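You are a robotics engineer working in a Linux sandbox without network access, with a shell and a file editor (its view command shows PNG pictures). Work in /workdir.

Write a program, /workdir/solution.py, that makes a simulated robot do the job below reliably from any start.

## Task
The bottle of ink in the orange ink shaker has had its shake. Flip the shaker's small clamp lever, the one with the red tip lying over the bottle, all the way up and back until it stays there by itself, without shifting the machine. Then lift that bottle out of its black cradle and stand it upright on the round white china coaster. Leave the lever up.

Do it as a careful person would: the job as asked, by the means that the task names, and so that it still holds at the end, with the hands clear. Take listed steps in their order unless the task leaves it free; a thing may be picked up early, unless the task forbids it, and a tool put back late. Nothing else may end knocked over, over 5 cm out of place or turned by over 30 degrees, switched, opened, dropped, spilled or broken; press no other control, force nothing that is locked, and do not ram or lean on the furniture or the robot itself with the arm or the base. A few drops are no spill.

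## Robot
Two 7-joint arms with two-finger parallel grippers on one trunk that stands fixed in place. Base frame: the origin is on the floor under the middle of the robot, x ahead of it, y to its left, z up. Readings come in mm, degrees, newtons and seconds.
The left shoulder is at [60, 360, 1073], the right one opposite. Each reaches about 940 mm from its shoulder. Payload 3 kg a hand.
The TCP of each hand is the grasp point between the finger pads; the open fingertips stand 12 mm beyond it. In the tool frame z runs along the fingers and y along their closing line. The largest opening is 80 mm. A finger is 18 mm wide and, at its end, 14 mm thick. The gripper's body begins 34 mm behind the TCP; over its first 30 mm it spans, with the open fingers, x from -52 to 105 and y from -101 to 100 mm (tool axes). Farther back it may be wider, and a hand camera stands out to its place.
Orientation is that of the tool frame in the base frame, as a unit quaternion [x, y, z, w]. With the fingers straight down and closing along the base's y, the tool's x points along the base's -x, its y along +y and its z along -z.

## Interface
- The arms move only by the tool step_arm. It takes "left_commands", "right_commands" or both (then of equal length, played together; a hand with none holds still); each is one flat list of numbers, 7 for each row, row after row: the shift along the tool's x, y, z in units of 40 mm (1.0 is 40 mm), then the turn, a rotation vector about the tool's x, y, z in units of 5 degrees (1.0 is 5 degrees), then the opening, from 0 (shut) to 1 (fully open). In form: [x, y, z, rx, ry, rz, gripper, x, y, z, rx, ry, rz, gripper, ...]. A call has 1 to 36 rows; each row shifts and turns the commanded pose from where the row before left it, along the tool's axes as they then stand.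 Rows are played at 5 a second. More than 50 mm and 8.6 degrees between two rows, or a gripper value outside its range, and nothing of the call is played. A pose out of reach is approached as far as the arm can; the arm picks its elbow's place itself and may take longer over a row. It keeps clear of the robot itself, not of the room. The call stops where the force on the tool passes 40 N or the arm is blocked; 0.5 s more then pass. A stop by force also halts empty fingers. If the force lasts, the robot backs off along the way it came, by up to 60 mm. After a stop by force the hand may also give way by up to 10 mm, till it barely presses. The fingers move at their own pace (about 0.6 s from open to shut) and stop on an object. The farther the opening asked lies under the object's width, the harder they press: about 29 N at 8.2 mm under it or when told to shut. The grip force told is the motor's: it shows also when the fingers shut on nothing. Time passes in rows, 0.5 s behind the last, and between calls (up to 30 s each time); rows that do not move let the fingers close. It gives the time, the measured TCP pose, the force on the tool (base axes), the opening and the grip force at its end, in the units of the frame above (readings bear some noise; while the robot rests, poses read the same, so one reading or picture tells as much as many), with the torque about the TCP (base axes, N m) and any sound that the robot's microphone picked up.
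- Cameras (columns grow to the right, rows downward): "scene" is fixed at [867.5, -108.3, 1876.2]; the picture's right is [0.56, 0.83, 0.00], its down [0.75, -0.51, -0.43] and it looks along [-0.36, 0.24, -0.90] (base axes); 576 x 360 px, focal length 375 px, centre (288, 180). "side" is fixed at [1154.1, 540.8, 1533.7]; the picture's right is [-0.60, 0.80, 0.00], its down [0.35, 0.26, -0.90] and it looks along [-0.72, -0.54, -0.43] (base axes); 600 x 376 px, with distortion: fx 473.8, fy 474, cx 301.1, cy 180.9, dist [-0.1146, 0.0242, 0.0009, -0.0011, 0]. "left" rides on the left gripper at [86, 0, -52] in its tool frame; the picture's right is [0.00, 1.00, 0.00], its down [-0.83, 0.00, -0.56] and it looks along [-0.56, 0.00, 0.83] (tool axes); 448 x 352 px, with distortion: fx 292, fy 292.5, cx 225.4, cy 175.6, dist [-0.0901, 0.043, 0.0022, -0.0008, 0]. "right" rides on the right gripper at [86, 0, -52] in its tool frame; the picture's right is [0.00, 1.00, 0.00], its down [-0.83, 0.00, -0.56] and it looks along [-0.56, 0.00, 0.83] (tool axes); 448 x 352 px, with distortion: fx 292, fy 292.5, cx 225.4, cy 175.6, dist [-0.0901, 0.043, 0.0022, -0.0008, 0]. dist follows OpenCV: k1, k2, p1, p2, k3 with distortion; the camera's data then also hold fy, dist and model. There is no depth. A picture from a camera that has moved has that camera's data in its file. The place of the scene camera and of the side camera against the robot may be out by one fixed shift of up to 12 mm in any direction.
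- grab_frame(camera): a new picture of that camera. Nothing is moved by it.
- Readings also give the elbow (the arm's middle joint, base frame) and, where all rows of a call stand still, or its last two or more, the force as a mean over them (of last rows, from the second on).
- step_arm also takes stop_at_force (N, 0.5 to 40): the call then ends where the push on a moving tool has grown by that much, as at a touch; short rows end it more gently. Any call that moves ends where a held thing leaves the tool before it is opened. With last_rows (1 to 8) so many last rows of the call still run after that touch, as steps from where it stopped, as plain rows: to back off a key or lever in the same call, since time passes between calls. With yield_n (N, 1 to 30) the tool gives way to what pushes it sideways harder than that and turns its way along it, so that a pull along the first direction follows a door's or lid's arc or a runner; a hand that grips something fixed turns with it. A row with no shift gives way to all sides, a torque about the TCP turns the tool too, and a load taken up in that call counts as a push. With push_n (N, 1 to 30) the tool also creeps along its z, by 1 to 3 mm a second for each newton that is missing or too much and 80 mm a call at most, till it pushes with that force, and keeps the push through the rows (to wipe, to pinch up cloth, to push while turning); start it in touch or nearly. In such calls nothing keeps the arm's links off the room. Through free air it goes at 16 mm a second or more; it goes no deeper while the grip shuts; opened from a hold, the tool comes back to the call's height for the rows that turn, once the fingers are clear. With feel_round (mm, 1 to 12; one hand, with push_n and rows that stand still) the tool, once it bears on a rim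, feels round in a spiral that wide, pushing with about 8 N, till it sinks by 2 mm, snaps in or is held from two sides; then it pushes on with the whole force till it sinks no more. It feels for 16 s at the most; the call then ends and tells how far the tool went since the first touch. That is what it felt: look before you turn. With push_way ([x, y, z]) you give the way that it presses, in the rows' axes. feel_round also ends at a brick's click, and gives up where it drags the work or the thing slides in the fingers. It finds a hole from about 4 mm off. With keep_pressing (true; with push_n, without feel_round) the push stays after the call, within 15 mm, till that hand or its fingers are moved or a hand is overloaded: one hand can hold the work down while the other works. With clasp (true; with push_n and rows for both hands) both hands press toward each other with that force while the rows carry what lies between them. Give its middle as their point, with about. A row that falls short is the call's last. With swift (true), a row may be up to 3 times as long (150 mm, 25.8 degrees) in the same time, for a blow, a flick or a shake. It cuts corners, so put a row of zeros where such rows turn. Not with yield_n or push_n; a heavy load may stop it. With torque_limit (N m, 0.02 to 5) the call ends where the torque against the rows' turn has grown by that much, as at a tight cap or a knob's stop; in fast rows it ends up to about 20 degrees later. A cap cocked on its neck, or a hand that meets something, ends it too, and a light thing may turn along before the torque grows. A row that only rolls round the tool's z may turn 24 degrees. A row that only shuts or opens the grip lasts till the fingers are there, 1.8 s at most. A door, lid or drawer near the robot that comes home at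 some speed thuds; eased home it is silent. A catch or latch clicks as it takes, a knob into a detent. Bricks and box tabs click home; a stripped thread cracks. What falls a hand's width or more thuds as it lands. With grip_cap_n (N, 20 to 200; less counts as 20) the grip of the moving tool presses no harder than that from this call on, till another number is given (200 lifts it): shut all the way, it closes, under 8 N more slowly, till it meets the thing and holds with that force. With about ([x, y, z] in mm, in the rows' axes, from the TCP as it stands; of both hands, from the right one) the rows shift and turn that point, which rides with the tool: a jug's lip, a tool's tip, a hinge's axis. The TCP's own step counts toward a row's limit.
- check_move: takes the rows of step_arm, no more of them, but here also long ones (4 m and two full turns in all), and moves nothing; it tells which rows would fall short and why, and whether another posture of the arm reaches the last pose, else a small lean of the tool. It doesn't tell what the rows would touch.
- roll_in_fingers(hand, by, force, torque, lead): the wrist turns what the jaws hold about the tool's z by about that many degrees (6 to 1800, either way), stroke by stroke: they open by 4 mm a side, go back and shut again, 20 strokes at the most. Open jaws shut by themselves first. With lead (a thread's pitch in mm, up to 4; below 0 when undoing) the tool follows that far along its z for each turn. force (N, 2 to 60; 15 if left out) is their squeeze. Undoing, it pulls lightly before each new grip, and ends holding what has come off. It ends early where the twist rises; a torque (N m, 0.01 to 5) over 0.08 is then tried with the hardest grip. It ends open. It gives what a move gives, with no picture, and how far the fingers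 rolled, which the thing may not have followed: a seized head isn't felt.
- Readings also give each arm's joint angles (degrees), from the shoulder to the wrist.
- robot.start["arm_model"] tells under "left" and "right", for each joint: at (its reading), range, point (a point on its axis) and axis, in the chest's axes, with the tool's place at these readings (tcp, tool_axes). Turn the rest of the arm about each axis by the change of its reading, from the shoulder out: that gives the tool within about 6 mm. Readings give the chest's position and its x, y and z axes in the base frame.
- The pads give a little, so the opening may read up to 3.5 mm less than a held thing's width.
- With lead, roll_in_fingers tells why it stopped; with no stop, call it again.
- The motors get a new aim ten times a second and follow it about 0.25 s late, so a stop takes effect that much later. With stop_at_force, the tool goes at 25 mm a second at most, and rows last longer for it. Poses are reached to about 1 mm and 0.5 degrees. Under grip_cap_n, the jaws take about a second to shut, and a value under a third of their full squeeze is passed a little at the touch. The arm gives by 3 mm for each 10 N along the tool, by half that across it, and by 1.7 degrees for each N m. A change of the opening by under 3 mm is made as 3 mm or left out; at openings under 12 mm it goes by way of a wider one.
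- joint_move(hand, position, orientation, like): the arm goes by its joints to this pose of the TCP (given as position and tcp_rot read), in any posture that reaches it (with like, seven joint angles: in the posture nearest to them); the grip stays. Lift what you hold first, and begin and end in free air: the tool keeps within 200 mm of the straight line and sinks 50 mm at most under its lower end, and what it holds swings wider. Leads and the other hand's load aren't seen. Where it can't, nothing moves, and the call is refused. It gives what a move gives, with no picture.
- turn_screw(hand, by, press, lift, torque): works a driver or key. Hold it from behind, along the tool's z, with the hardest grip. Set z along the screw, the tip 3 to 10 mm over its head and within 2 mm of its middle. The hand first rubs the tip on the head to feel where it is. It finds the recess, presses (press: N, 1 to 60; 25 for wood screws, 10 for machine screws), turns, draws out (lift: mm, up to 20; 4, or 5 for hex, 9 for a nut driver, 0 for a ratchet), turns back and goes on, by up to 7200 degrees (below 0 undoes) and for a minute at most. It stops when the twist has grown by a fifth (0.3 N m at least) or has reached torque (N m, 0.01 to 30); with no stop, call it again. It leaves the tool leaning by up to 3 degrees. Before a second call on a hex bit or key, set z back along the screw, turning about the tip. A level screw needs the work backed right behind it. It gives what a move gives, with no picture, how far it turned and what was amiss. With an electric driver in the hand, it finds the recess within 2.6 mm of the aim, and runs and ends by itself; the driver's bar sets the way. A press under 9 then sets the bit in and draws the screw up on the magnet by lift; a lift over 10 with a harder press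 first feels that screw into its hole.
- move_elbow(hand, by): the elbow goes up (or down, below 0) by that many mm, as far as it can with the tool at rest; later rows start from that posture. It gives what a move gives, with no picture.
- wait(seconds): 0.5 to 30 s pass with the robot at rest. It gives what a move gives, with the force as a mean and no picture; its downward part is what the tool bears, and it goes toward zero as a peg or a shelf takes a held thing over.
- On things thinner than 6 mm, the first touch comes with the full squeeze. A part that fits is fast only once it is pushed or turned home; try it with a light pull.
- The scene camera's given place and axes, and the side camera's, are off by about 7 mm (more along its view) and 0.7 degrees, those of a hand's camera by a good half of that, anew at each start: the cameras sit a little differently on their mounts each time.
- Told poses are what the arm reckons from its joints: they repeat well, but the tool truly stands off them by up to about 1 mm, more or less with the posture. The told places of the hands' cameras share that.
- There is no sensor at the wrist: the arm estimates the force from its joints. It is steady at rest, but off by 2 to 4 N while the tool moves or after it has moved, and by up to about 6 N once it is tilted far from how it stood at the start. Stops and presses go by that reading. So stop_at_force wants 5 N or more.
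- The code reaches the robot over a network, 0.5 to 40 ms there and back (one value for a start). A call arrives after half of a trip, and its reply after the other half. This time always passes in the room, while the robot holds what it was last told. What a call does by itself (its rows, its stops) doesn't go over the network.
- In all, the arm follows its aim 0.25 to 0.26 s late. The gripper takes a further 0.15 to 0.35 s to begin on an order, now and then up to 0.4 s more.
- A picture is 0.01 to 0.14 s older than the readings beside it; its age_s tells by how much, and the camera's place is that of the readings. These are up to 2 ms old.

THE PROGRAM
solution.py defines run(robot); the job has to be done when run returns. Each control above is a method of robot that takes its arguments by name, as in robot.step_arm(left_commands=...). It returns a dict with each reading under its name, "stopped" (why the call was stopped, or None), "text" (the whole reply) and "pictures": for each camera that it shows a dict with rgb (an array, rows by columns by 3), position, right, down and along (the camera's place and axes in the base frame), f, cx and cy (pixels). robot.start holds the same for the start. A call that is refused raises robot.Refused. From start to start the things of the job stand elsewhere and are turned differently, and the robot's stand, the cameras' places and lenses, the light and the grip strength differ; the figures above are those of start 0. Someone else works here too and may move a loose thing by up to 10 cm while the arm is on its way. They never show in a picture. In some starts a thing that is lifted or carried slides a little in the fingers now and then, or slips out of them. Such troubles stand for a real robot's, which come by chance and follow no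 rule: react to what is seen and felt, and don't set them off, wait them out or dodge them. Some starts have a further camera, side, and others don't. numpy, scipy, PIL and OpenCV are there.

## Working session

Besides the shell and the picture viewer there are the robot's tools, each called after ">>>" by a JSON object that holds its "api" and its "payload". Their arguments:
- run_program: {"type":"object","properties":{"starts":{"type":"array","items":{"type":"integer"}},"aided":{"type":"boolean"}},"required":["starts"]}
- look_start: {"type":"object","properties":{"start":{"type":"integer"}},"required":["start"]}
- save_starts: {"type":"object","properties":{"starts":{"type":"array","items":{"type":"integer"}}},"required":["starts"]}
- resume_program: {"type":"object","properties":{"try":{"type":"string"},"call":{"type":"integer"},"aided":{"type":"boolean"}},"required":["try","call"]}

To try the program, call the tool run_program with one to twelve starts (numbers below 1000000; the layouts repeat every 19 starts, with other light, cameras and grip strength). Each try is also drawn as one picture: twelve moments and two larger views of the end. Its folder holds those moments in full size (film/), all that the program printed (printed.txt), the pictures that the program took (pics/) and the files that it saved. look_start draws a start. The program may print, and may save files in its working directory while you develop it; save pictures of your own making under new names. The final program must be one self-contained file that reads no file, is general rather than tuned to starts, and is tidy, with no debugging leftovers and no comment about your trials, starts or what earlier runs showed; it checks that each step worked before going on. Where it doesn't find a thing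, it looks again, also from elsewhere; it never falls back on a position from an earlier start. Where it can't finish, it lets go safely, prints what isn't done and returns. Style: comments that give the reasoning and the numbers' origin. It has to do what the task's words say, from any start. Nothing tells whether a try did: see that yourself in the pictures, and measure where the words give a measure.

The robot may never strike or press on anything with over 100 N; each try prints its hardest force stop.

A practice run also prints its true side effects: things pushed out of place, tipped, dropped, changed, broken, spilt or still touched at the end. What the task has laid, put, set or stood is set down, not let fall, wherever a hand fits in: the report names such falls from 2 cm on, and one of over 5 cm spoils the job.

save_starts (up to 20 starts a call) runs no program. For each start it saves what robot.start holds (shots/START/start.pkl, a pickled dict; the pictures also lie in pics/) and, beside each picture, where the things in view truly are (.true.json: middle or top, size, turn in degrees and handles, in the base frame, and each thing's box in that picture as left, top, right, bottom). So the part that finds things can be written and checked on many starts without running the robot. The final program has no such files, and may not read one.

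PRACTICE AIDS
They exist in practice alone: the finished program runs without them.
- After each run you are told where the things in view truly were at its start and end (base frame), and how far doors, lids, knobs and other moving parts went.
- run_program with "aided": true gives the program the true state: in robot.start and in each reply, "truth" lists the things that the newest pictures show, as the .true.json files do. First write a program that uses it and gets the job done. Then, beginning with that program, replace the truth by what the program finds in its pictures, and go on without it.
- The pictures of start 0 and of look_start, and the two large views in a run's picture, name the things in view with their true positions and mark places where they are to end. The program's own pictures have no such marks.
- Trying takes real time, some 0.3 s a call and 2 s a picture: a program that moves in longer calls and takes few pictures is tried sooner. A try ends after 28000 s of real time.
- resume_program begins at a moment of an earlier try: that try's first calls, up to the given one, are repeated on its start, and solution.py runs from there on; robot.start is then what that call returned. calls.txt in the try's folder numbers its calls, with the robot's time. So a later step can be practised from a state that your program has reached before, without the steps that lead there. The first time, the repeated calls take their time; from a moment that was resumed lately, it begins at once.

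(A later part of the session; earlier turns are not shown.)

```bash
cd /workdir; sed -n 700,1020p dev/main.py
```

```text
        arm.move([entry, self.under_tip(angle)], mm=8)
        for goal in [*(least - np.array([22, 12, 6, 3])), *np.arange(least, 114, 1.25)]:
            arc = np.linspace(angle, goal, int((goal - angle) / 3) + 2)[1:]
            arm.move([self.under_tip(a) for a in arc], mm=5, still=2)
            angle = goal
            pushes.append(-arm.force @ turn('ZY', [self.machine[3], angle]).apply(UP))
            # The hinge's friction is even to about 2 N along the arc; the stop adds 3 N a degree.
            if angle >= least and (pushes[-1] > np.median(pushes[:4]) + 4 or pushes[-1] > 33):
                break
        arm.move([self.pusher((-20, 25, 285))], mm=12)
        return angle

    def raise_lever(self):
        if self.machine[5] > LEVER_UP - 3:
            return
        self.hold_down()
        least = LEVER_UP - 2
        for _ in range(3):
            if self.face_lever() and self.recheck_machine() > 8:
                raise Trouble('the ink shaker has been moved')
            reached = self.push_lever(least)
            angle = self.measure_lever()  # with the finger off it, so it has to stay there by itself
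            if angle is not None and angle > LEVER_UP - 3:
                self.machine[5] = angle
                self.other.release()
                return
            if angle is not None and angle > 80:  # the arm's give took up the rest
                least = min(reached + LEVER_UP - angle, 110)
        raise Trouble('the lever does not stay up')

    def check_lever(self):
        """Look from the side, across the way that the tip would have gone."""
        place = self.at(HINGE + (0, 0, 50))
        for arm in sorted((self.hand, self.other), key=lambda arm: np.linalg.norm(place - arm.shoulder)):
            self.lead_with(arm)
            if self.face(arm, place, 260, 25, self.machine[3] - 50 * arm.side):
                angle = self.measure_lever()
                if angle is not None and angle > LEVER_UP - 5:
                    return
        raise Trouble('the lever is not seen to be up')

    # ---- finding the coaster and the bottle

    def find_coaster(self, roam=True):
        """Take the coaster's place from the first view that confirms its rim; tell whether one did."""
        for view in self.looks(roam):
            # Other pale things confirm up to 0.55 of a rim, so a new place needs far more. At
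            # the known place less will do: there the bottle may hide a part of the rim.
            guesses = [(spot_coaster(view, self.machine[2]), 0.75), (self.coaster, 0.55)]
            for guess, needed in guesses[:1 if self.coaster is None else 2]:
                place, share = fit_coaster(view, guess)
                if share > needed:
                    self.coaster = place
                    return True
        return False

    def seated(self):
        return self.at((0, self.machine[4], SEAT)), UP

    def in_cradle(self, bottle):
        return np.linalg.norm(bottle[0] - self.seated()[0]) < 12

    def on_coaster(self, bottle):
        """Upright, with the whole foot on the coaster's flat."""
        offset = bottle[0] - self.coaster - COASTER_TOP * UP
        return bottle[1][2] > 0.98 and np.linalg.norm(offset[:2]) < 18 and abs(offset[2]) < 10

    def confirm_bottle(self, views, bottle):
        """The resting bottle near where it is expected, or None."""
        if self.in_cradle(bottle):  # the cradle hides the band, and leaves the bottle 4 mm of play
            found, (cap,) = fit_bottle(views, self.seated(), (1.5, 3, 0.3), (0.3, 0.3, 0.3), parts=1)
            return found if cap > 0.5 else None
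        found, (cap, band) = fit_bottle(views, bottle, (10, 10, 2), (3, 3, 15))
        return found if cap > 0.45 and band > 0.2 else None  # only the lower half of the wall is red

    def supports(self, level, place):
        """Whether something may rest at a place within reach, that high over the bench."""
        x, y, _ = np.abs(turn('z', -self.machine[3]).apply(place - self.machine[:3]))
        off_coaster = np.linalg.norm((place - self.coaster)[:2])
        return {0: max(x - 100, y - 85) > 0 and off_coaster > 35 and np.linalg.norm(place[:2]) < 1100,
                COASTER_TOP: off_coaster < 55, CASE_TOP: x < 125 and y < 110, RIM: max(x, y) < 55}[level]

    def spot_bottle(self, view):
        """The best reading of a red patch as the bottle, standing or lying; or None."""
        tip = machine_parts([view], self.machine)[2][2].mean(axis=0)
        rays = [ray for ray in view.red_rays() if ray[2] < 0 and np.linalg.norm(np.cross(tip - view.place, ray)) > 18]
        nudges = np.array(list(itertools.product(range(-24, 25, 4), range(-24, 25, 4), [0])))
        best, bottle = 0.25, None
        for ray, level, axis in itertools.product(rays, (0, COASTER_TOP, CASE_TOP, RIM), [UP, *drum(1, [0])]):
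            height = self.machine[2] + level + (BAND_TOP / 2 if axis[2] else BOTTLE_RADIUS)
            middle = view.place + ray * (height - view.place[2]) / ray[2]
            if self.supports(level, middle):  # the patch is on the bottle's skin, up to a radius off its axis
                feet = middle + nudges - axis * BAND_TOP / 2
                likeness = bottle_likeness(view, feet, np.broadcast_to(axis, feet.shape))
                if likeness.max() > best:
                    best, bottle = likeness.max(), (feet[np.argmax(likeness)], axis)
        return bottle

    def find_bottle(self):
        """Confirm the bottle where it last rested, or else search for it."""
        bottle = self.confirm_bottle([self.hand.look()], self.bottle or self.seated())
        if bottle is None:
            leads = (rough[0] for rough in map(self.spot_bottle, self.looks()) if rough is not None)
            places = itertools.chain(leads, [self.seated()[0]])  # the cradle would hide the red band
            bottle = next(filter(None, map(self.inspect_bottle, places)), None)
        if bottle is None:
            raise Trouble('the bottle is nowhere to be seen')
        self.bottle = bottle

    def inspect_bottle(self, place):
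        """Look closely at a place from two sides, for the bottle's exact pose; None if it isn't there."""
        arm = min((self.hand, self.other), key=lambda arm: np.linalg.norm(place - arm.shoulder))
        self.lead_with(arm)
        views = []
        for tilt, swing in ((5, 0), (20, 40), (20, -40)):
            if len(views) < 2 and self.face(arm, place, 330, tilt, arm.bearing(place) + swing):
                views.append(arm.look())
        for rough in [*map(self.spot_bottle, views), self.seated()] if views else []:
            if rough is not None and (bottle := self.confirm_bottle(views, rough)) is not None:
                return bottle
        return None

    def check_hold(self, arm):
        """Measure how the bottle sits in the fingers now; tell whether it could be made out."""
        if arm.opening < 10:
            arm.load = None
            return False
        view, (foot, axis), tcp = arm.look(), arm.carried(), arm.pose[:3]
        # Between two flat pads the bottle can only slide along itself and swing about their line.
        swings = Rotation.from_rotvec(np.outer(range(-40, 41, 10), attitude(arm.pose).apply([0, 1, 0])), degrees=True)
        feet = np.vstack([tcp + swings.apply(foot - tcp - slide * axis) for slide in range(-6, 42, 3)])
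        axes = np.tile(swings.apply(axis), (16, 1))
        best = np.argmax(bottle_likeness(view, feet, axes))
        fits = [fit_bottle([view], (f, a), 1 + 6 * np.abs(a), (3, 3, 3), pivot=(tcp - f) @ a)
                for f, a in ((foot, axis), (feet[best], axes[best]))]
        bottle, (cap, band) = max(fits, key=lambda found: found[1].sum())
        if cap > 0.5 or band > 0.22:
            arm.load = to_tool(arm.pose, bottle)
            return True
        return False

    # ---- carrying the bottle

    def ranked(self, poses, ways, natural):
        """Poses whose way leaves the hand room, the roomy ones that point as the arm does first."""
        rated = [(self.clearance(ways(pose)), pose) for pose in poses if self.clearance([pose], FINGERS) > 0.5]
        rated = [(min(room, 20) - 0.15 * abs(pose[4] - natural), pose) for room, pose in rated if room > 4]
        return [pose for _, pose in sorted(rated, key=lambda item: -item[0])]

    def lifted(self, pose):
        return at_height(pose, max(self.machine[2] + CARRY_HEIGHT, pose[2]))

    def grasps(self, arm):
        foot, axis = self.bottle
        if axis[2] > 0.7:
            natural = arm.bearing(foot)
            poses = [np.r_[foot + GRIP_HEIGHT * axis, LEAN, yaw, 0]
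                     for yaw in self.machine[3] + np.arange(-180, 180, 10) if abs(yaw - natural) < 100]
        else:
            # A fallen bottle is taken from above, the camera toward its cap, and is stood up
            # by a quarter turn of the hand that brings the camera on top.
            natural = arm.bearing(foot) - 90 * arm.side
            heading = np.degrees(np.arctan2(-axis[1], -axis[0]))
            tilt = 20 - np.degrees(np.arcsin(axis[2]))
            poses = [np.r_[foot + along * axis + 2 * UP, tilt, heading + wind, 0]
                     for along in (42, 50) for wind in (-360, 0, 360)]
        return self.ranked(poses, lambda pose: [backed(pose, STAND_OFF), pose, self.lifted(pose)], natural)

    def placing(self, load, target, yaw):
        """The pose that stands the held bottle's foot on a target, as upright as the bench leaves room for."""
        foot, axis = load
        return pose_with(foot, target, min(np.degrees(np.arctan2(-axis[0], -axis[2])), LEAN + 5), yaw)

    def plan_placing(self, arm, load, before):
        """A pose on the coaster that the arm reaches at the end of the path before, or None."""
        target = self.coaster + COASTER_TOP * UP
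        natural = arm.bearing(target) - (180 * arm.side if self.placing(load, target, 0)[3] < 0 else 0)

        def way(pose):
            return [self.lifted(before[-1]), self.lifted(pose), pose, backed(pose, STAND_OFF)]

        poses = [self.placing(load, target, natural + swing) for swing in range(-90, 91, 10)]
        return next((pose for pose in self.ranked(poses, way, natural)[:8] if arm.reaches(before + way(pose))), None)

    def plan(self):
        """Lead with an arm that can both take the bottle and stand it on the coaster; give its grasp."""
        for arm in (self.hand, self.other):
            self.lead_with(arm)
            for grasp in self.grasps(arm)[:5]:
                path = self.route(arm.aim, backed(grasp, STAND_OFF)) + [grasp]
                if arm.reaches(path) and self.plan_placing(arm, to_tool(grasp, self.bottle), path) is not None:
                    return grasp
        raise Trouble('neither hand has the room and reach to bring the bottle to the coaster')

    def take(self, fussy):
        """Grasp and lift the bottle; tell whether it is well held. If not, the hand ends empty and backed off."""
        grasp = self.plan()
        arm = self.hand
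        arm.gap = OPEN
        self.travel(arm, backed(grasp, STAND_OFF))
        seen = self.confirm_bottle([arm.look()], self.bottle)
        if seen is None:
            return False
        grasp = shifted(grasp, seen[0] - self.bottle[0] + GRIP_HEIGHT * (seen[1] - self.bottle[1]))
        arm.move([backed(grasp, 50)], mm=15, still=0)
        if not arm.move([grasp], mm=5, stop_at_force=10):
            arm.grip(0)
        if abs(arm.opening - 2 * BOTTLE_RADIUS) < 4:
            foot, axis = arm.load = to_tool(arm.pose, seen)
            self.source, self.set_down = grasp, False
            arm.move([self.lifted(grasp)], mm=8)
            # After a slide of 6 mm a third of the pads has left the straight wall, so grip anew;
            # but a bottle that has swung would not go back where it was.
            loose = not self.check_hold(arm) or np.linalg.norm(arm.load[0] - foot) > 6 and arm.load[1] @ axis > 0.995
            if arm.load is not None and arm.pose[2] > self.lifted(grasp)[2] - 5 and not (loose and fussy):
                return True
        self.put_back(arm)
        return False

    def carry(self, arm, goal):
        """Bring the bottle over a pose, going on after any slip; tell whether it is still held."""
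        goal = self.lifted(goal)
        while arm.load is not None and not np.allclose(at_height(arm.aim, goal[2]), goal, atol=3):
            arm.move([self.lifted(arm.aim), goal], mm=15)
            self.check_hold(arm)
        return arm.load is not None

    def let_go(self, arm):
        arm.grip(OPEN)
        arm.load = None
        arm.move([backed(arm.aim, STAND_OFF)], mm=15)

    def put_back(self, arm):
        """Lower what is held where it was taken, till it rests there, and let go."""
        if self.carry(arm, self.source):
            arm.move([shifted(self.source, -6 * UP)], mm=2.5, still=0, stop_at_force=6)
        self.let_go(arm)

    def deliver(self):
        """Stand the held bottle on the coaster, following that if it has been moved; or else put it back."""
        arm = self.hand
        for _ in range(4):
            place = self.plan_placing(arm, arm.load, [arm.aim])
            if place is None or not self.carry(arm, place):
                break
            if self.land(arm, place[4]):
                self.bottle, self.set_down = (arm.carried()[0], UP), True
                self.let_go(arm)
                return
            arm.move([self.lifted(arm.aim)], mm=15)
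            self.check_hold(arm)
            if arm.load is None or not self.find_coaster():
                break
        self.put_back(arm)

    def land(self, arm, yaw):
        """From above the coaster, lower the bottle till it rests on it; tell whether it does."""
        def lower(height, **options):
            goal = self.placing(arm.load, self.coaster + (COASTER_TOP + height) * UP, yaw)
            touched = arm.move([goal], **options)
            self.check_hold(arm)
            return touched

        # With the foot 28 mm up, the camera sees the coaster's whole rim below the bottle.
        aimed = self.coaster
        lower(28, mm=5, stop_at_force=10)
        if arm.load is None or not self.find_coaster(roam=False) or np.linalg.norm(self.coaster - aimed) > 15:
            return False
        lower(12, mm=4, still=0, stop_at_force=10)
        if arm.load is None or not lower(-16, mm=1.5, still=0, stop_at_force=6) or arm.load is None:
            return False
        # A touch alone may be the hand's on something else: the foot has to be seen down as well.
        self.find_coaster(roam=False)
        foot, axis = arm.carried()
        return axis[2] > 0.95 and self.on_coaster((foot, UP))

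    def move_bottle(self):
        self.park(self.other)
        if not self.find_coaster():
            raise Trouble('the coaster is nowhere to be seen')
        if self.travel(self.hand, backed(np.r_[self.at((0, 0, SEAT + GRIP_HEIGHT)), LEAN, self.machine[3], 0], STAND_OFF)):
            self.recheck_machine()
        for attempt in range(7):
            self.find_bottle()
            if self.find_coaster(roam=attempt == 0) and self.set_down and self.on_coaster(self.bottle):
                return
            if attempt < 6 and self.take(fussy=attempt < 3):
                self.deliver()
        raise Trouble('the bottle does not stand on the coaster')

    def withdraw(self):
        """Set down what is held, stop pressing, and take both hands clear."""
        for arm in (self.hand, self.other):
            try:
                if arm.load is not None:
                    self.put_back(arm)
                arm.release()
                self.park(arm)
            except (Trouble, self.robot.Refused) as trouble:
                print(f'The {arm.name} hand stays where it is: {trouble}')


def run(robot):
    job = Job(robot)
    stages = [('raise the clamp lever', job.raise_lever),
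              ('stand the bottle on the coaster', job.move_bottle),
              ('see that the lever is still up', job.check_lever)]
    done = 0
    # After a mishap the hands go clear and all is looked at anew; a stage found done is passed over.
    for _ in range(3):
        try:
            job.find_machine()
            for done, (_, stage) in enumerate(stages):
                stage()
            job.withdraw()
            print('The lever is up and the bottle stands on the coaster.')
            return
        except (Trouble, robot.Refused) as trouble:
            print(f'Held up: {trouble}.')
            job.withdraw()
    print('Not done:', '; '.join(name for name, _ in stages[done:]))
```

```bash
cd /workdir; cat dev/tail.py; cat dev/ed.py
```

```text
# ======== development logging only
import builtins, time as _time
np.set_printoptions(precision=1, suppress=True, linewidth=220)
_LOG = open('log.txt', 'w')
def log(*a): builtins.print(*a, file=_LOG, flush=True)
_T = {}
class _Spy:
    def __init__(s, robot): s._r = robot; s.start = robot.start; s.Refused = robot.Refused; s.n = 0; s.see(robot.start)
    def see(s, r):
        for t in r.get('truth') or []: _T[t['name']] = t
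    def __getattr__(s, name):
        def call(**kw):
            r = getattr(s._r, name)(**kw); s.n += 1; s.see(r)
            if name == 'check_move':
                if 'would fall' in r['text']: log(s.n, '   check', r['text'][:170])
            elif name == 'grab_frame': log(s.n, '   pic', kw['camera'])
            else:
                h = 'left' if 'left_commands' in kw or kw.get('hand') == 'left' else 'right'
                b = _T.get('red ink bottle'); tr = ''
                if b: tr = 'B %s t%s L%s' % (np.array(b['centre']) - (r[h + '_position'] if 10 < r[h + '_opening'] < 45 else 0), b['tilt'], _T.get('ink shaker clamp', {}).get('now'))
                log(s.n, 't%.1f' % r['t'], h[0], len(kw.get(h + '_commands', [])) // 7, np.array(r[h + '_position']), 'F', np.array(r.get(h + '_mean force', r[h + '_force'])), 'o', r[h + '_opening'], 'q4', r[h + '_joint angles'][3], tr, (r['stopped'] or '')[:75], 'SHORT' if 'out of reach' in r['text'] else '', [l for l in r['text'].split('\n') if 'sound' in l or 'heard' in l] or '')
            return r
        return call
def _short(v):
    if isinstance(v, (tuple, list)): return '(' + ', '.join(_short(x) for x in v) + ')'
    if isinstance(v, np.ndarray): return np.array2string(v, precision=2)
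    if isinstance(v, float): return '%.2f' % v
    return str(v)
def _wrap(owner, name, extra=None):
    f = owner[name] if isinstance(owner, dict) else getattr(owner, name)
    def g(*a, **k):
        r = f(*a, **k); log('  >', name, _short(r), _short(extra(*a)) if extra else ''); return r
    if isinstance(owner, dict): owner[name] = g
    else: setattr(owner, name, g)
_fit = fit
def fit(*a, **k):
    r = _fit(*a, **k); _T['shares'] = r[1]; return r
_wrap(globals(), 'spot_machine'); _wrap(globals(), 'fit_bottle'); _wrap(globals(), 'fit_coaster')
_wrap(Job, 'survey', lambda s, arm, *a: (s.machine, arm.mount, _T['shares']))
_wrap(Job, 'recheck_machine', lambda s: (s.machine, _T['shares']))
_wrap(Job, 'find_bottle', lambda s: s.bottle)
_wrap(Job, 'measure_lever', lambda s: _T['shares'])
_wrap(Job, 'check_hold', lambda s, arm: arm.load)
for _n in ('plan', 'plan_placing', 'push_lever', 'take', 'land', 'deliver', 'spot_bottle', 'put_back'): _wrap(Job, _n)
_run = run
def run(robot):
    _run(_Spy(robot))
import os as _os
log('cwd', _os.getcwd())
import re as _re, json as _json
_S = _re.search(r'start(\d+)', _os.getcwd()); _S = _S.group(1) if _S else ''
try: _MODE = _json.load(open('/workdir/dev/modes.json')).get(_S, '')
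except Exception: _MODE = ''
log('mode', _MODE)
_once = set()
def _first(k):
    if k in _once: return False
    _once.add(k); return True
if _MODE.startswith('drop') or _MODE.startswith('slide'):
    _move = Arm.move
    def _mv(s, path, **k):
        if s.load is not None and len(path) == 2 and np.linalg.norm((path[1] - path[0])[:2]) > 80 and _first('drop'):
            w = _MODE.split(); f = float(w[1])
            if w[0] == 'slide':
                top = s.aim.copy(); _move(s, [shifted(top, -73.5 * UP)], mm=6); s.gap = 50; _move(s, [s.aim], still=0)
                _move(s, [shifted(s.aim, f * UP)], mm=6); s.gap = 0; _move(s, [s.aim], still=0); _move(s, [top], mm=8); log('SLID')
                return _move(s, path, **k)
            mid = path[0] + min(f, 1) * (path[1] - path[0])
            if f > 1: mid = shifted(mid, -(f - 1) * 100 * UP)
            _move(s, [path[0], mid], mm=15, still=0)
            s.gap = 50; _move(s, [s.aim], still=0); s.gap = 0; _move(s, [s.aim], still=0); log('DROPPED'); return False
        return _move(s, path, **k)
    Arm.move = _mv
if _MODE == 'right':
    _plan = Job.plan
    def _pl(s):
        s.lead_with(s.hand if s.hand.name == 'right' else s.other); return _plan(s)
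    Job.plan = _pl
if _MODE.startswith('moved'):
    _del = Job.deliver
    def _d(s):
        if _first('moved'): s.coaster = s.coaster + np.r_[[float(v) for v in _MODE.split()[1:]], 0]
        return _del(s)
    Job.deliver = _d
if _MODE == 'blind':
    _sm = spot_machine; _cnt = [0]
    def spot_machine(v):
        _cnt[0] += 1; r = _sm(v); return r if _cnt[0] > 7 else None
if _MODE == 'push':
    _ut = Arm.move
    def _mv2(s, path, **k):
        if len(path) > 20 and _first('push'):
            _ut(s, path[:17], **k); raise Trouble('injected')
        return _ut(s, path, **k)
    Arm.move = _mv2
if _MODE == 'load':
    _land = Job.land
    def _l(s, *a):
        if _first('load'): raise Trouble('injected')
        return _land(s, *a)
    Job.land = _l
if _MODE == 'check':
    _cl = Job.check_lever
    def _c(s):
        if _first('check'): raise Trouble('injected')
        return _cl(s)
    Job.check_lever = _c
if _MODE == 'mirror':
    _lw = Job.lead_with
    def _w(s, arm):
        return _lw(s, s.other if _first('mirror') else arm)
    Job.lead_with = _w
class Ed:
    def __init__(s,f='/workdir/dev/main.py'): s.f=f; s.s=open(f).read()
    def rep(s,a,b):
        assert s.s.count(a)==1,(s.s.count(a),a); s.s=s.s.replace(a,b)
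    def between(s,a,b,new):
        assert s.s.count(a)==1,(s.s.count(a),a); i=s.s.index(a); j=s.s.index(b,i); s.s=s.s[:i]+new+s.s[j:]
    def save(s):
        import ast; ast.parse(s.s); open(s.f,'w').write(s.s)
        open('/workdir/solution.py','w').write(open('/workdir/dev/main.py').read()+open('/workdir/dev/tail.py').read())
```

>>> {"api": "run_program", "payload": {"starts": [200,201,202,203,204,205,206,207,208,209]}}

```text
start 200: the program ran to its end; ended at 114 s after 90 calls; force stops 0; side effects: none; picture: runs/021_start200/film.png
truly, at the start (base frame, mm): ink shaker clamp middle [768.0, 130.0, 1065.0], turned to -2.5 degrees (shut -100.0, open 0.0); red ink bottle middle [786.0, 130.0, 1014.0], turned 90.0 degrees; china coaster middle [719.0, -136.0, 884.0], turned -156.0 degrees
truly, at the end (base frame, mm): ink shaker clamp middle [836.0, 130.0, 1120.0], turned to -100.0 degrees (shut -100.0, open 0.0); red ink bottle middle [720.0, -135.0, 929.0], turned 53.0 degrees; china coaster middle [719.0, -136.0, 884.0], turned -156.0 degrees
truly, parts that move: ink shaker clamp turns from -100 (shut) to 0 (open) degrees: -2.5 at the start, -100 to -2.5 on the way, -100 at the end; ink shaker cradle slides from -6 (shut) to 6 (open) mm: -0 at the start, -0 to -0 on the way, 0 at the end; ink shaker power switch turns from 0 (shut) to 90 (open) degrees: 0 at the start, 0 to 0 on the way, 0 at the end; inking bench left drawer slides from 0 (shut) to 360 (open) mm: 0 at the start, 0 to 0 on the way, 0 at the end; blue brayer roller turns from 0 (shut) to 360 (open) degrees: -0.6 at the start, -0.6 to -0.6 on the way, -0.6 at the end; red brayer roller turns from 0 (shut) to 360 (open) degrees: -0.6 at the start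, -0.6 to -0.6 on the way, -0.6 at the end
The lever is up and the bottle stands on the coaster.

start 201: the program ran to its end; ended at 113 s after 90 calls; force stops 0; side effects: none; picture: runs/021_start201/film.png
truly, at the start (base frame, mm): ink shaker clamp middle [718.0, 130.0, 1065.0], turned to -2.5 degrees (shut -100.0, open 0.0); red ink bottle middle [736.0, 130.0, 1014.0], turned 90.0 degrees; china coaster middle [712.0, -58.0, 884.0], turned 179.0 degrees; ink shaker cradle middle [749.0, 130.0, 992.0], slid to -0.0 (shut -6.0, open 6.0); ink shaker power switch middle [621.0, 170.0, 923.0], turned to 0.0 degrees (shut 0.0, open 90.0)
truly, at the end (base frame, mm): ink shaker clamp middle [786.0, 130.0, 1120.0], turned to -100.0 degrees (shut -100.0, open 0.0); red ink bottle middle [708.0, -58.0, 929.0], turned 107.0 degrees; china coaster middle [712.0, -58.0, 884.0], turned 179.0 degrees
truly, parts that move: ink shaker clamp turns from -100 (shut) to 0 (open) degrees: -2.5 at the start, -100 to -2.5 on the way, -100 at the end; ink shaker cradle slides from -6 (shut) to 6 (open) mm: -0 at the start, -0.3 to -0 on the way, -0 at the end; ink shaker power switch turns from 0 (shut) to 90 (open) degrees: 0 at the start, 0 to 0 on the way, 0 at the end; inking bench left drawer slides from 0 (shut) to 360 (open) mm: 0 at the start, 0 to 0 on the way, 0 at the end; blue brayer roller turns from 0 (shut) to 360 (open) degrees: -0.6 at the start, -0.6 to -0.6 on the way, -0.6 at the end; red brayer roller turns from 0 (shut) to 360 (open) degrees: -0.6 at the start, -0.6 to -0.6 on the way, -0.6 at the end
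The lever is up and the bottle stands on the coaster.

start 202: the program ran to its end; ended at 133 s after 106 calls; force stops 0; side effects: none; picture: runs/021_start202/film.png
truly, at the start (base frame, mm): ink shaker clamp middle [768.0, 180.0, 1065.0], turned to -2.5 degrees (shut -100.0, open 0.0); red ink bottle middle [786.0, 180.0, 1014.0], turned 90.0 degrees; china coaster middle [759.0, -90.0, 884.0], turned -136.0 degrees; ink shaker power switch middle [671.0, 220.0, 923.0], turned to 0.0 degrees (shut 0.0, open 90.0); ink shaker cradle middle [799.0, 180.0, 992.0], slid to -0.0 (shut -6.0, open 6.0)
truly, at the end (base frame, mm): ink shaker clamp middle [836.0, 180.0, 1120.0], turned to -100.0 degrees (shut -100.0, open 0.0); red ink bottle middle [760.0, -90.0, 929.0], turned 57.0 degrees; china coaster middle [759.0, -90.0, 884.0], turned -136.0 degrees
truly, parts that move: ink shaker clamp turns from -100 (shut) to 0 (open) degrees: -2.5 at the start, -100 to -2.5 on the way, -100 at the end; ink shaker power switch turns from 0 (shut) to 90 (open) degrees: 0 at the start, 0 to 0 on the way, 0 at the end; ink shaker cradle slides from -6 (shut) to 6 (open) mm: -0 at the start, -0 to 0.4 on the way, -0 at the end; inking bench left drawer slides from 0 (shut) to 360 (open) mm: 0 at the start, 0 to 0 on the way, 0 at the end; blue brayer roller turns from 0 (shut) to 360 (open) degrees: -0.6 at the start, -0.6 to -0.6 on the way, -0.6 at the end; red brayer roller turns from 0 (shut) to 360 (open) degrees: -0.6 at the start, -0.6 to -0.6 on the way, -0.6 at the end
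The lever is up and the bottle stands on the coaster.

start 203: the program ran to its end; ended at 111 s after 88 calls; force stops 0; side effects: none; picture: runs/021_start203/film.png
truly, at the start (base frame, mm): ink shaker clamp middle [718.0, 80.0, 1065.0], turned to -2.5 degrees (shut -100.0, open 0.0); red ink bottle middle [736.0, 80.0, 1014.0], turned 90.0 degrees; china coaster middle [596.0, -167.0, 884.0], turned -104.0 degrees
truly, at the end (base frame, mm): ink shaker clamp middle [785.0, 80.0, 1120.0], turned to -100.0 degrees (shut -100.0, open 0.0); red ink bottle middle [594.0, -168.0, 929.0], turned 46.0 degrees; china coaster middle [596.0, -167.0, 884.0], turned -104.0 degrees
truly, parts that move: ink shaker clamp turns from -100 (shut) to 0 (open) degrees: -2.5 at the start, -100 to -2.5 on the way, -100 at the end; ink shaker cradle slides from -6 (shut) to 6 (open) mm: -0 at the start, -0.1 to 0.4 on the way, -0 at the end; ink shaker power switch turns from 0 (shut) to 90 (open) degrees: 0 at the start, 0 to 0 on the way, 0 at the end; inking bench left drawer slides from 0 (shut) to 360 (open) mm: 0 at the start, 0 to 0 on the way, 0 at the end; blue brayer roller turns from 0 (shut) to 360 (open) degrees: -0.6 at the start, -0.6 to -0.6 on the way, -0.6 at the end; red brayer roller turns from 0 (shut) to 360 (open) degrees: -0.6 at the start, -0.6 to -0.6 on the way, -0.6 at the end
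The lever is up and the bottle stands on the coaster.

start 204: the program ran to its end; ended at 128 s after 102 calls; force stops 0; side effects: none; picture: runs/021_start204/film.png
truly, at the start (base frame, mm): ink shaker clamp middle [718.0, 130.0, 1065.0], turned to -2.5 degrees (shut -100.0, open 0.0); red ink bottle middle [736.0, 130.0, 1014.0], turned 90.0 degrees; china coaster middle [582.0, -114.0, 884.0], turned 169.0 degrees; ink shaker power switch middle [621.0, 170.0, 923.0], turned to 0.0 degrees (shut 0.0, open 90.0)
truly, at the end (base frame, mm): ink shaker clamp middle [786.0, 130.0, 1120.0], turned to -100.0 degrees (shut -100.0, open 0.0); red ink bottle middle [581.0, -114.0, 929.0], turned 48.0 degrees; china coaster middle [582.0, -114.0, 884.0], turned 169.0 degrees
truly, parts that move: ink shaker clamp turns from -100 (shut) to 0 (open) degrees: -2.5 at the start, -100 to -2.5 on the way, -100 at the end; ink shaker power switch turns from 0 (shut) to 90 (open) degrees: 0 at the start, 0 to 0 on the way, 0 at the end; ink shaker cradle slides from -6 (shut) to 6 (open) mm: -0 at the start, -0.3 to 0.1 on the way, -0 at the end; inking bench left drawer slides from 0 (shut) to 360 (open) mm: 0 at the start, 0 to 0 on the way, 0 at the end; blue brayer roller turns from 0 (shut) to 360 (open) degrees: -0.6 at the start, -0.6 to -0.6 on the way, -0.6 at the end; red brayer roller turns from 0 (shut) to 360 (open) degrees: -0.6 at the start, -0.6 to -0.6 on the way, -0.6 at the end
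The lever is up and the bottle stands on the coaster.

start 205: the program ran to its end; ended at 111 s after 88 calls; force stops 0; side effects: none; picture: runs/021_start205/film.png
truly, at the start (base frame, mm): ink shaker clamp middle [718.0, 130.0, 1065.0], turned to -2.5 degrees (shut -100.0, open 0.0); red ink bottle middle [736.0, 130.0, 1014.0], turned 90.0 degrees; china coaster middle [651.0, -143.0, 884.0], turned -85.0 degrees; ink shaker cradle middle [749.0, 130.0, 992.0], slid to -0.0 (shut -6.0, open 6.0); ink shaker power switch middle [621.0, 170.0, 923.0], turned to 0.0 degrees (shut 0.0, open 90.0); blue brayer middle [728.0, -311.0, 900.0], turned -90.0 degrees
truly, at the end (base frame, mm): ink shaker clamp middle [786.0, 130.0, 1120.0], turned to -100.0 degrees (shut -100.0, open 0.0); red ink bottle middle [649.0, -143.0, 929.0], turned 49.0 degrees; china coaster middle [651.0, -143.0, 884.0], turned -85.0 degrees
truly, parts that move: ink shaker clamp turns from -100 (shut) to 0 (open) degrees: -2.5 at the start, -100 to -2.5 on the way, -100 at the end; ink shaker cradle slides from -6 (shut) to 6 (open) mm: -0 at the start, -0.3 to 0.1 on the way, 0 at the end; ink shaker power switch turns from 0 (shut) to 90 (open) degrees: 0 at the start, 0 to 0 on the way, 0 at the end; inking bench left drawer slides from 0 (shut) to 360 (open) mm: 0 at the start, 0 to 0 on the way, 0 at the end; blue brayer roller turns from 0 (shut) to 360 (open) degrees: -0.6 at the start, -0.6 to -0.6 on the way, -0.6 at the end; red brayer roller turns from 0 (shut) to 360 (open) degrees: -0.6 at the start, -0.6 to -0.6 on the way, -0.6 at the end
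The lever is up and the bottle stands on the coaster.

start 206: the program ran to its end; ended at 111 s after 88 calls; force stops 0; side effects: none; picture: runs/021_start206/film.png
truly, at the start (base frame, mm): ink shaker clamp middle [718.0, 180.0, 1065.0], turned to -2.5 degrees (shut -100.0, open 0.0); red ink bottle middle [736.0, 180.0, 1014.0], turned 90.0 degrees; china coaster middle [654.0, -37.0, 884.0], turned 21.0 degrees
truly, at the end (base frame, mm): ink shaker clamp middle [785.0, 180.0, 1120.0], turned to -100.0 degrees (shut -100.0, open 0.0); red ink bottle middle [652.0, -37.0, 929.0], turned 56.0 degrees; china coaster middle [654.0, -37.0, 884.0], turned 21.0 degrees; ink shaker power switch middle [621.0, 220.0, 923.0], turned to 0.0 degrees (shut 0.0, open 90.0)
truly, parts that move: ink shaker clamp turns from -100 (shut) to 0 (open) degrees: -2.5 at the start, -100 to -2.5 on the way, -100 at the end; ink shaker cradle slides from -6 (shut) to 6 (open) mm: -0 at the start, -0.4 to -0 on the way, -0 at the end; ink shaker power switch turns from 0 (shut) to 90 (open) degrees: 0 at the start, 0 to 0 on the way, 0 at the end; inking bench left drawer slides from 0 (shut) to 360 (open) mm: 0 at the start, 0 to 0 on the way, 0 at the end; blue brayer roller turns from 0 (shut) to 360 (open) degrees: -0.6 at the start, -0.6 to -0.6 on the way, -0.6 at the end; red brayer roller turns from 0 (shut) to 360 (open) degrees: -0.6 at the start, -0.6 to -0.6 on the way, -0.6 at the end
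The lever is up and the bottle stands on the coaster.

start 207: the program ran to its end; ended at 125 s after 97 calls; force stops 0; side effects: none; picture: runs/021_start207/film.png
truly, at the start (base frame, mm): ink shaker clamp middle [768.0, 80.0, 1065.0], turned to -2.5 degrees (shut -100.0, open 0.0); red ink bottle middle [786.0, 80.0, 1014.0], turned 90.0 degrees; china coaster middle [748.0, -78.0, 884.0], turned 103.0 degrees
truly, at the end (base frame, mm): ink shaker clamp middle [835.0, 80.0, 1120.0], turned to -100.0 degrees (shut -100.0, open 0.0); red ink bottle middle [747.0, -78.0, 929.0], turned 132.0 degrees; china coaster middle [748.0, -78.0, 884.0], turned 103.0 degrees
truly, parts that move: ink shaker clamp turns from -100 (shut) to 0 (open) degrees: -2.5 at the start, -100 to -2.5 on the way, -100 at the end; ink shaker cradle slides from -6 (shut) to 6 (open) mm: -0 at the start, -0.3 to 0.1 on the way, 0 at the end; ink shaker power switch turns from 0 (shut) to 90 (open) degrees: 0 at the start, 0 to 0 on the way, 0 at the end; inking bench left drawer slides from 0 (shut) to 360 (open) mm: 0 at the start, 0 to 0 on the way, 0 at the end; blue brayer roller turns from 0 (shut) to 360 (open) degrees: -0.6 at the start, -0.6 to -0.6 on the way, -0.6 at the end; red brayer roller turns from 0 (shut) to 360 (open) degrees: -0.6 at the start, -0.6 to -0.6 on the way, -0.6 at the end
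The lever is up and the bottle stands on the coaster.

start 208: the program ran to its end; ended at 115 s after 88 calls; force stops 0; side effects: none; picture: runs/021_start208/film.png
truly, at the start (base frame, mm): ink shaker clamp middle [718.0, 130.0, 1065.0], turned to -2.5 degrees (shut -100.0, open 0.0); red ink bottle middle [736.0, 130.0, 1014.0], turned 90.0 degrees; china coaster middle [591.0, -113.0, 884.0], turned -105.0 degrees
truly, at the end (base frame, mm): ink shaker clamp middle [786.0, 130.0, 1120.0], turned to -100.0 degrees (shut -100.0, open 0.0); red ink bottle middle [589.0, -113.0, 929.0], turned 49.0 degrees; china coaster middle [591.0, -113.0, 884.0], turned -105.0 degrees
truly, parts that move: ink shaker clamp turns from -100 (shut) to 0 (open) degrees: -2.5 at the start, -100 to -2.5 on the way, -100 at the end; ink shaker cradle slides from -6 (shut) to 6 (open) mm: -0 at the start, -0.2 to 0.3 on the way, -0 at the end; ink shaker power switch turns from 0 (shut) to 90 (open) degrees: 0 at the start, 0 to 0 on the way, 0 at the end; inking bench left drawer slides from 0 (shut) to 360 (open) mm: 0 at the start, 0 to 0 on the way, 0 at the end; blue brayer roller turns from 0 (shut) to 360 (open) degrees: -0.6 at the start, -0.6 to -0.6 on the way, -0.6 at the end; red brayer roller turns from 0 (shut) to 360 (open) degrees: -0.6 at the start, -0.6 to -0.6 on the way, -0.6 at the end
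The lever is up and the bottle stands on the coaster.

start 209: the program ran to its end; ended at 112 s after 87 calls; force stops 0; side effects: none; picture: runs/021_start209/film.png
truly, at the start (base frame, mm): ink shaker clamp middle [718.0, 130.0, 1065.0], turned to -2.5 degrees (shut -100.0, open 0.0); red ink bottle middle [736.0, 130.0, 1014.0], turned 90.0 degrees; china coaster middle [703.0, -87.0, 884.0], turned 110.0 degrees; ink shaker power switch middle [621.0, 170.0, 923.0], turned to 0.0 degrees (shut 0.0, open 90.0); ink shaker cradle middle [749.0, 130.0, 992.0], slid to -0.0 (shut -6.0, open 6.0)
truly, at the end (base frame, mm): ink shaker clamp middle [786.0, 130.0, 1120.0], turned to -100.0 degrees (shut -100.0, open 0.0); red ink bottle middle [701.0, -88.0, 929.0], turned 56.0 degrees; china coaster middle [703.0, -87.0, 884.0], turned 110.0 degrees
truly, parts that move: ink shaker clamp turns from -100 (shut) to 0 (open) degrees: -2.5 at the start, -100 to -2.5 on the way, -100 at the end; ink shaker power switch turns from 0 (shut) to 90 (open) degrees: 0 at the start, 0 to 0 on the way, 0 at the end; ink shaker cradle slides from -6 (shut) to 6 (open) mm: -0 at the start, -0.3 to 0.3 on the way, -0 at the end; inking bench left drawer slides from 0 (shut) to 360 (open) mm: 0 at the start, 0 to 0 on the way, 0 at the end; blue brayer roller turns from 0 (shut) to 360 (open) degrees: -0.6 at the start, -0.6 to -0.6 on the way, -0.6 at the end; red brayer roller turns from 0 (shut) to 360 (open) degrees: -0.6 at the start, -0.6 to -0.6 on the way, -0.6 at the end
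The lever is up and the bottle stands on the coaster.
```

```bash
cd /workdir; for s in 202 204 207; do echo == $s; grep -n "take\|put_back\|check_hold\|left the tool\|deliver\|land\|plan " runs/021_start$s/log.txt | cut -c1-200; done
```

```text
== 202
66:  > plan [ 785.58  181.3  1021.18   35.      0.01    0.  ] 
77:  > check_hold True ([35.34  0.49 52.84], [-0.56  0.   -0.83])
81:  > put_back None 
82:  > take False 
92:  > plan [ 785.73  182.6  1021.19   35.      0.01    0.  ] 
103:  > check_hold True ([27.58  0.67 39.88], [-0.57 -0.   -0.82])
104:  > take True 
110:  > check_hold True ([27.97  0.57 42.2 ], [-0.51 -0.   -0.86])
115:  > check_hold True ([27.95  0.99 41.65], [-0.49 -0.01 -0.87])
122:  > check_hold True ([29.52  0.94 40.95], [-0.52 -0.   -0.85])
127:  > check_hold True ([29.93  0.74 40.59], [-0.52 -0.   -0.85])
131:  > land True 
134:  > deliver None 
== 204
62:  > plan [ 736.05  130.26 1021.73   35.      0.02    0.  ] 
68:63 t82.2 l 11 [ 735.5  130.5 1065.6] F [-0.2 -0.5 -2.4] o 21.1 q4 109.0  stopped in row 6 (left hand): the held thing left the tool; the commanded p  
73:  > check_hold True ([48.84 -0.04 65.68], [-0.59  0.   -0.8 ])
77:  > put_back None 
78:  > take False 
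88:  > plan [ 735.45  130.48 1021.69   35.      0.02    0.  ] 
99:  > check_hold True ([28.53  0.15 40.13], [-0.58 -0.   -0.82])
100:  > take True 
106:  > check_hold True ([28.16  0.24 39.64], [-0.57 -0.   -0.82])
111:  > check_hold True ([27.77  0.36 39.95], [-0.57 -0.01 -0.82])
118:  > check_hold True ([28.04  0.38 40.03], [-0.57 -0.01 -0.82])
123:  > check_hold True ([28.    0.2  39.88], [-0.57 -0.   -0.82])
130:  > land True 
133:  > deliver None 
== 207
68:  > plan [ 785.86   79.07 1021.5    35.      0.59    0.  ] 
79:  > check_hold True ([26.68  0.48 39.49], [-0.56 -0.   -0.83])
80:  > take True 
86:  > check_hold True ([26.83  1.01 39.36], [-0.57 -0.   -0.82])
91:  > check_hold True ([26.9   1.32 39.27], [-0.57 -0.   -0.82])
98:  > check_hold True ([26.99  1.25 39.45], [-0.57  0.   -0.82])
103:  > check_hold True ([27.25  1.02 39.22], [-0.57  0.   -0.82])
113:  > land True 
116:  > deliver None 
```

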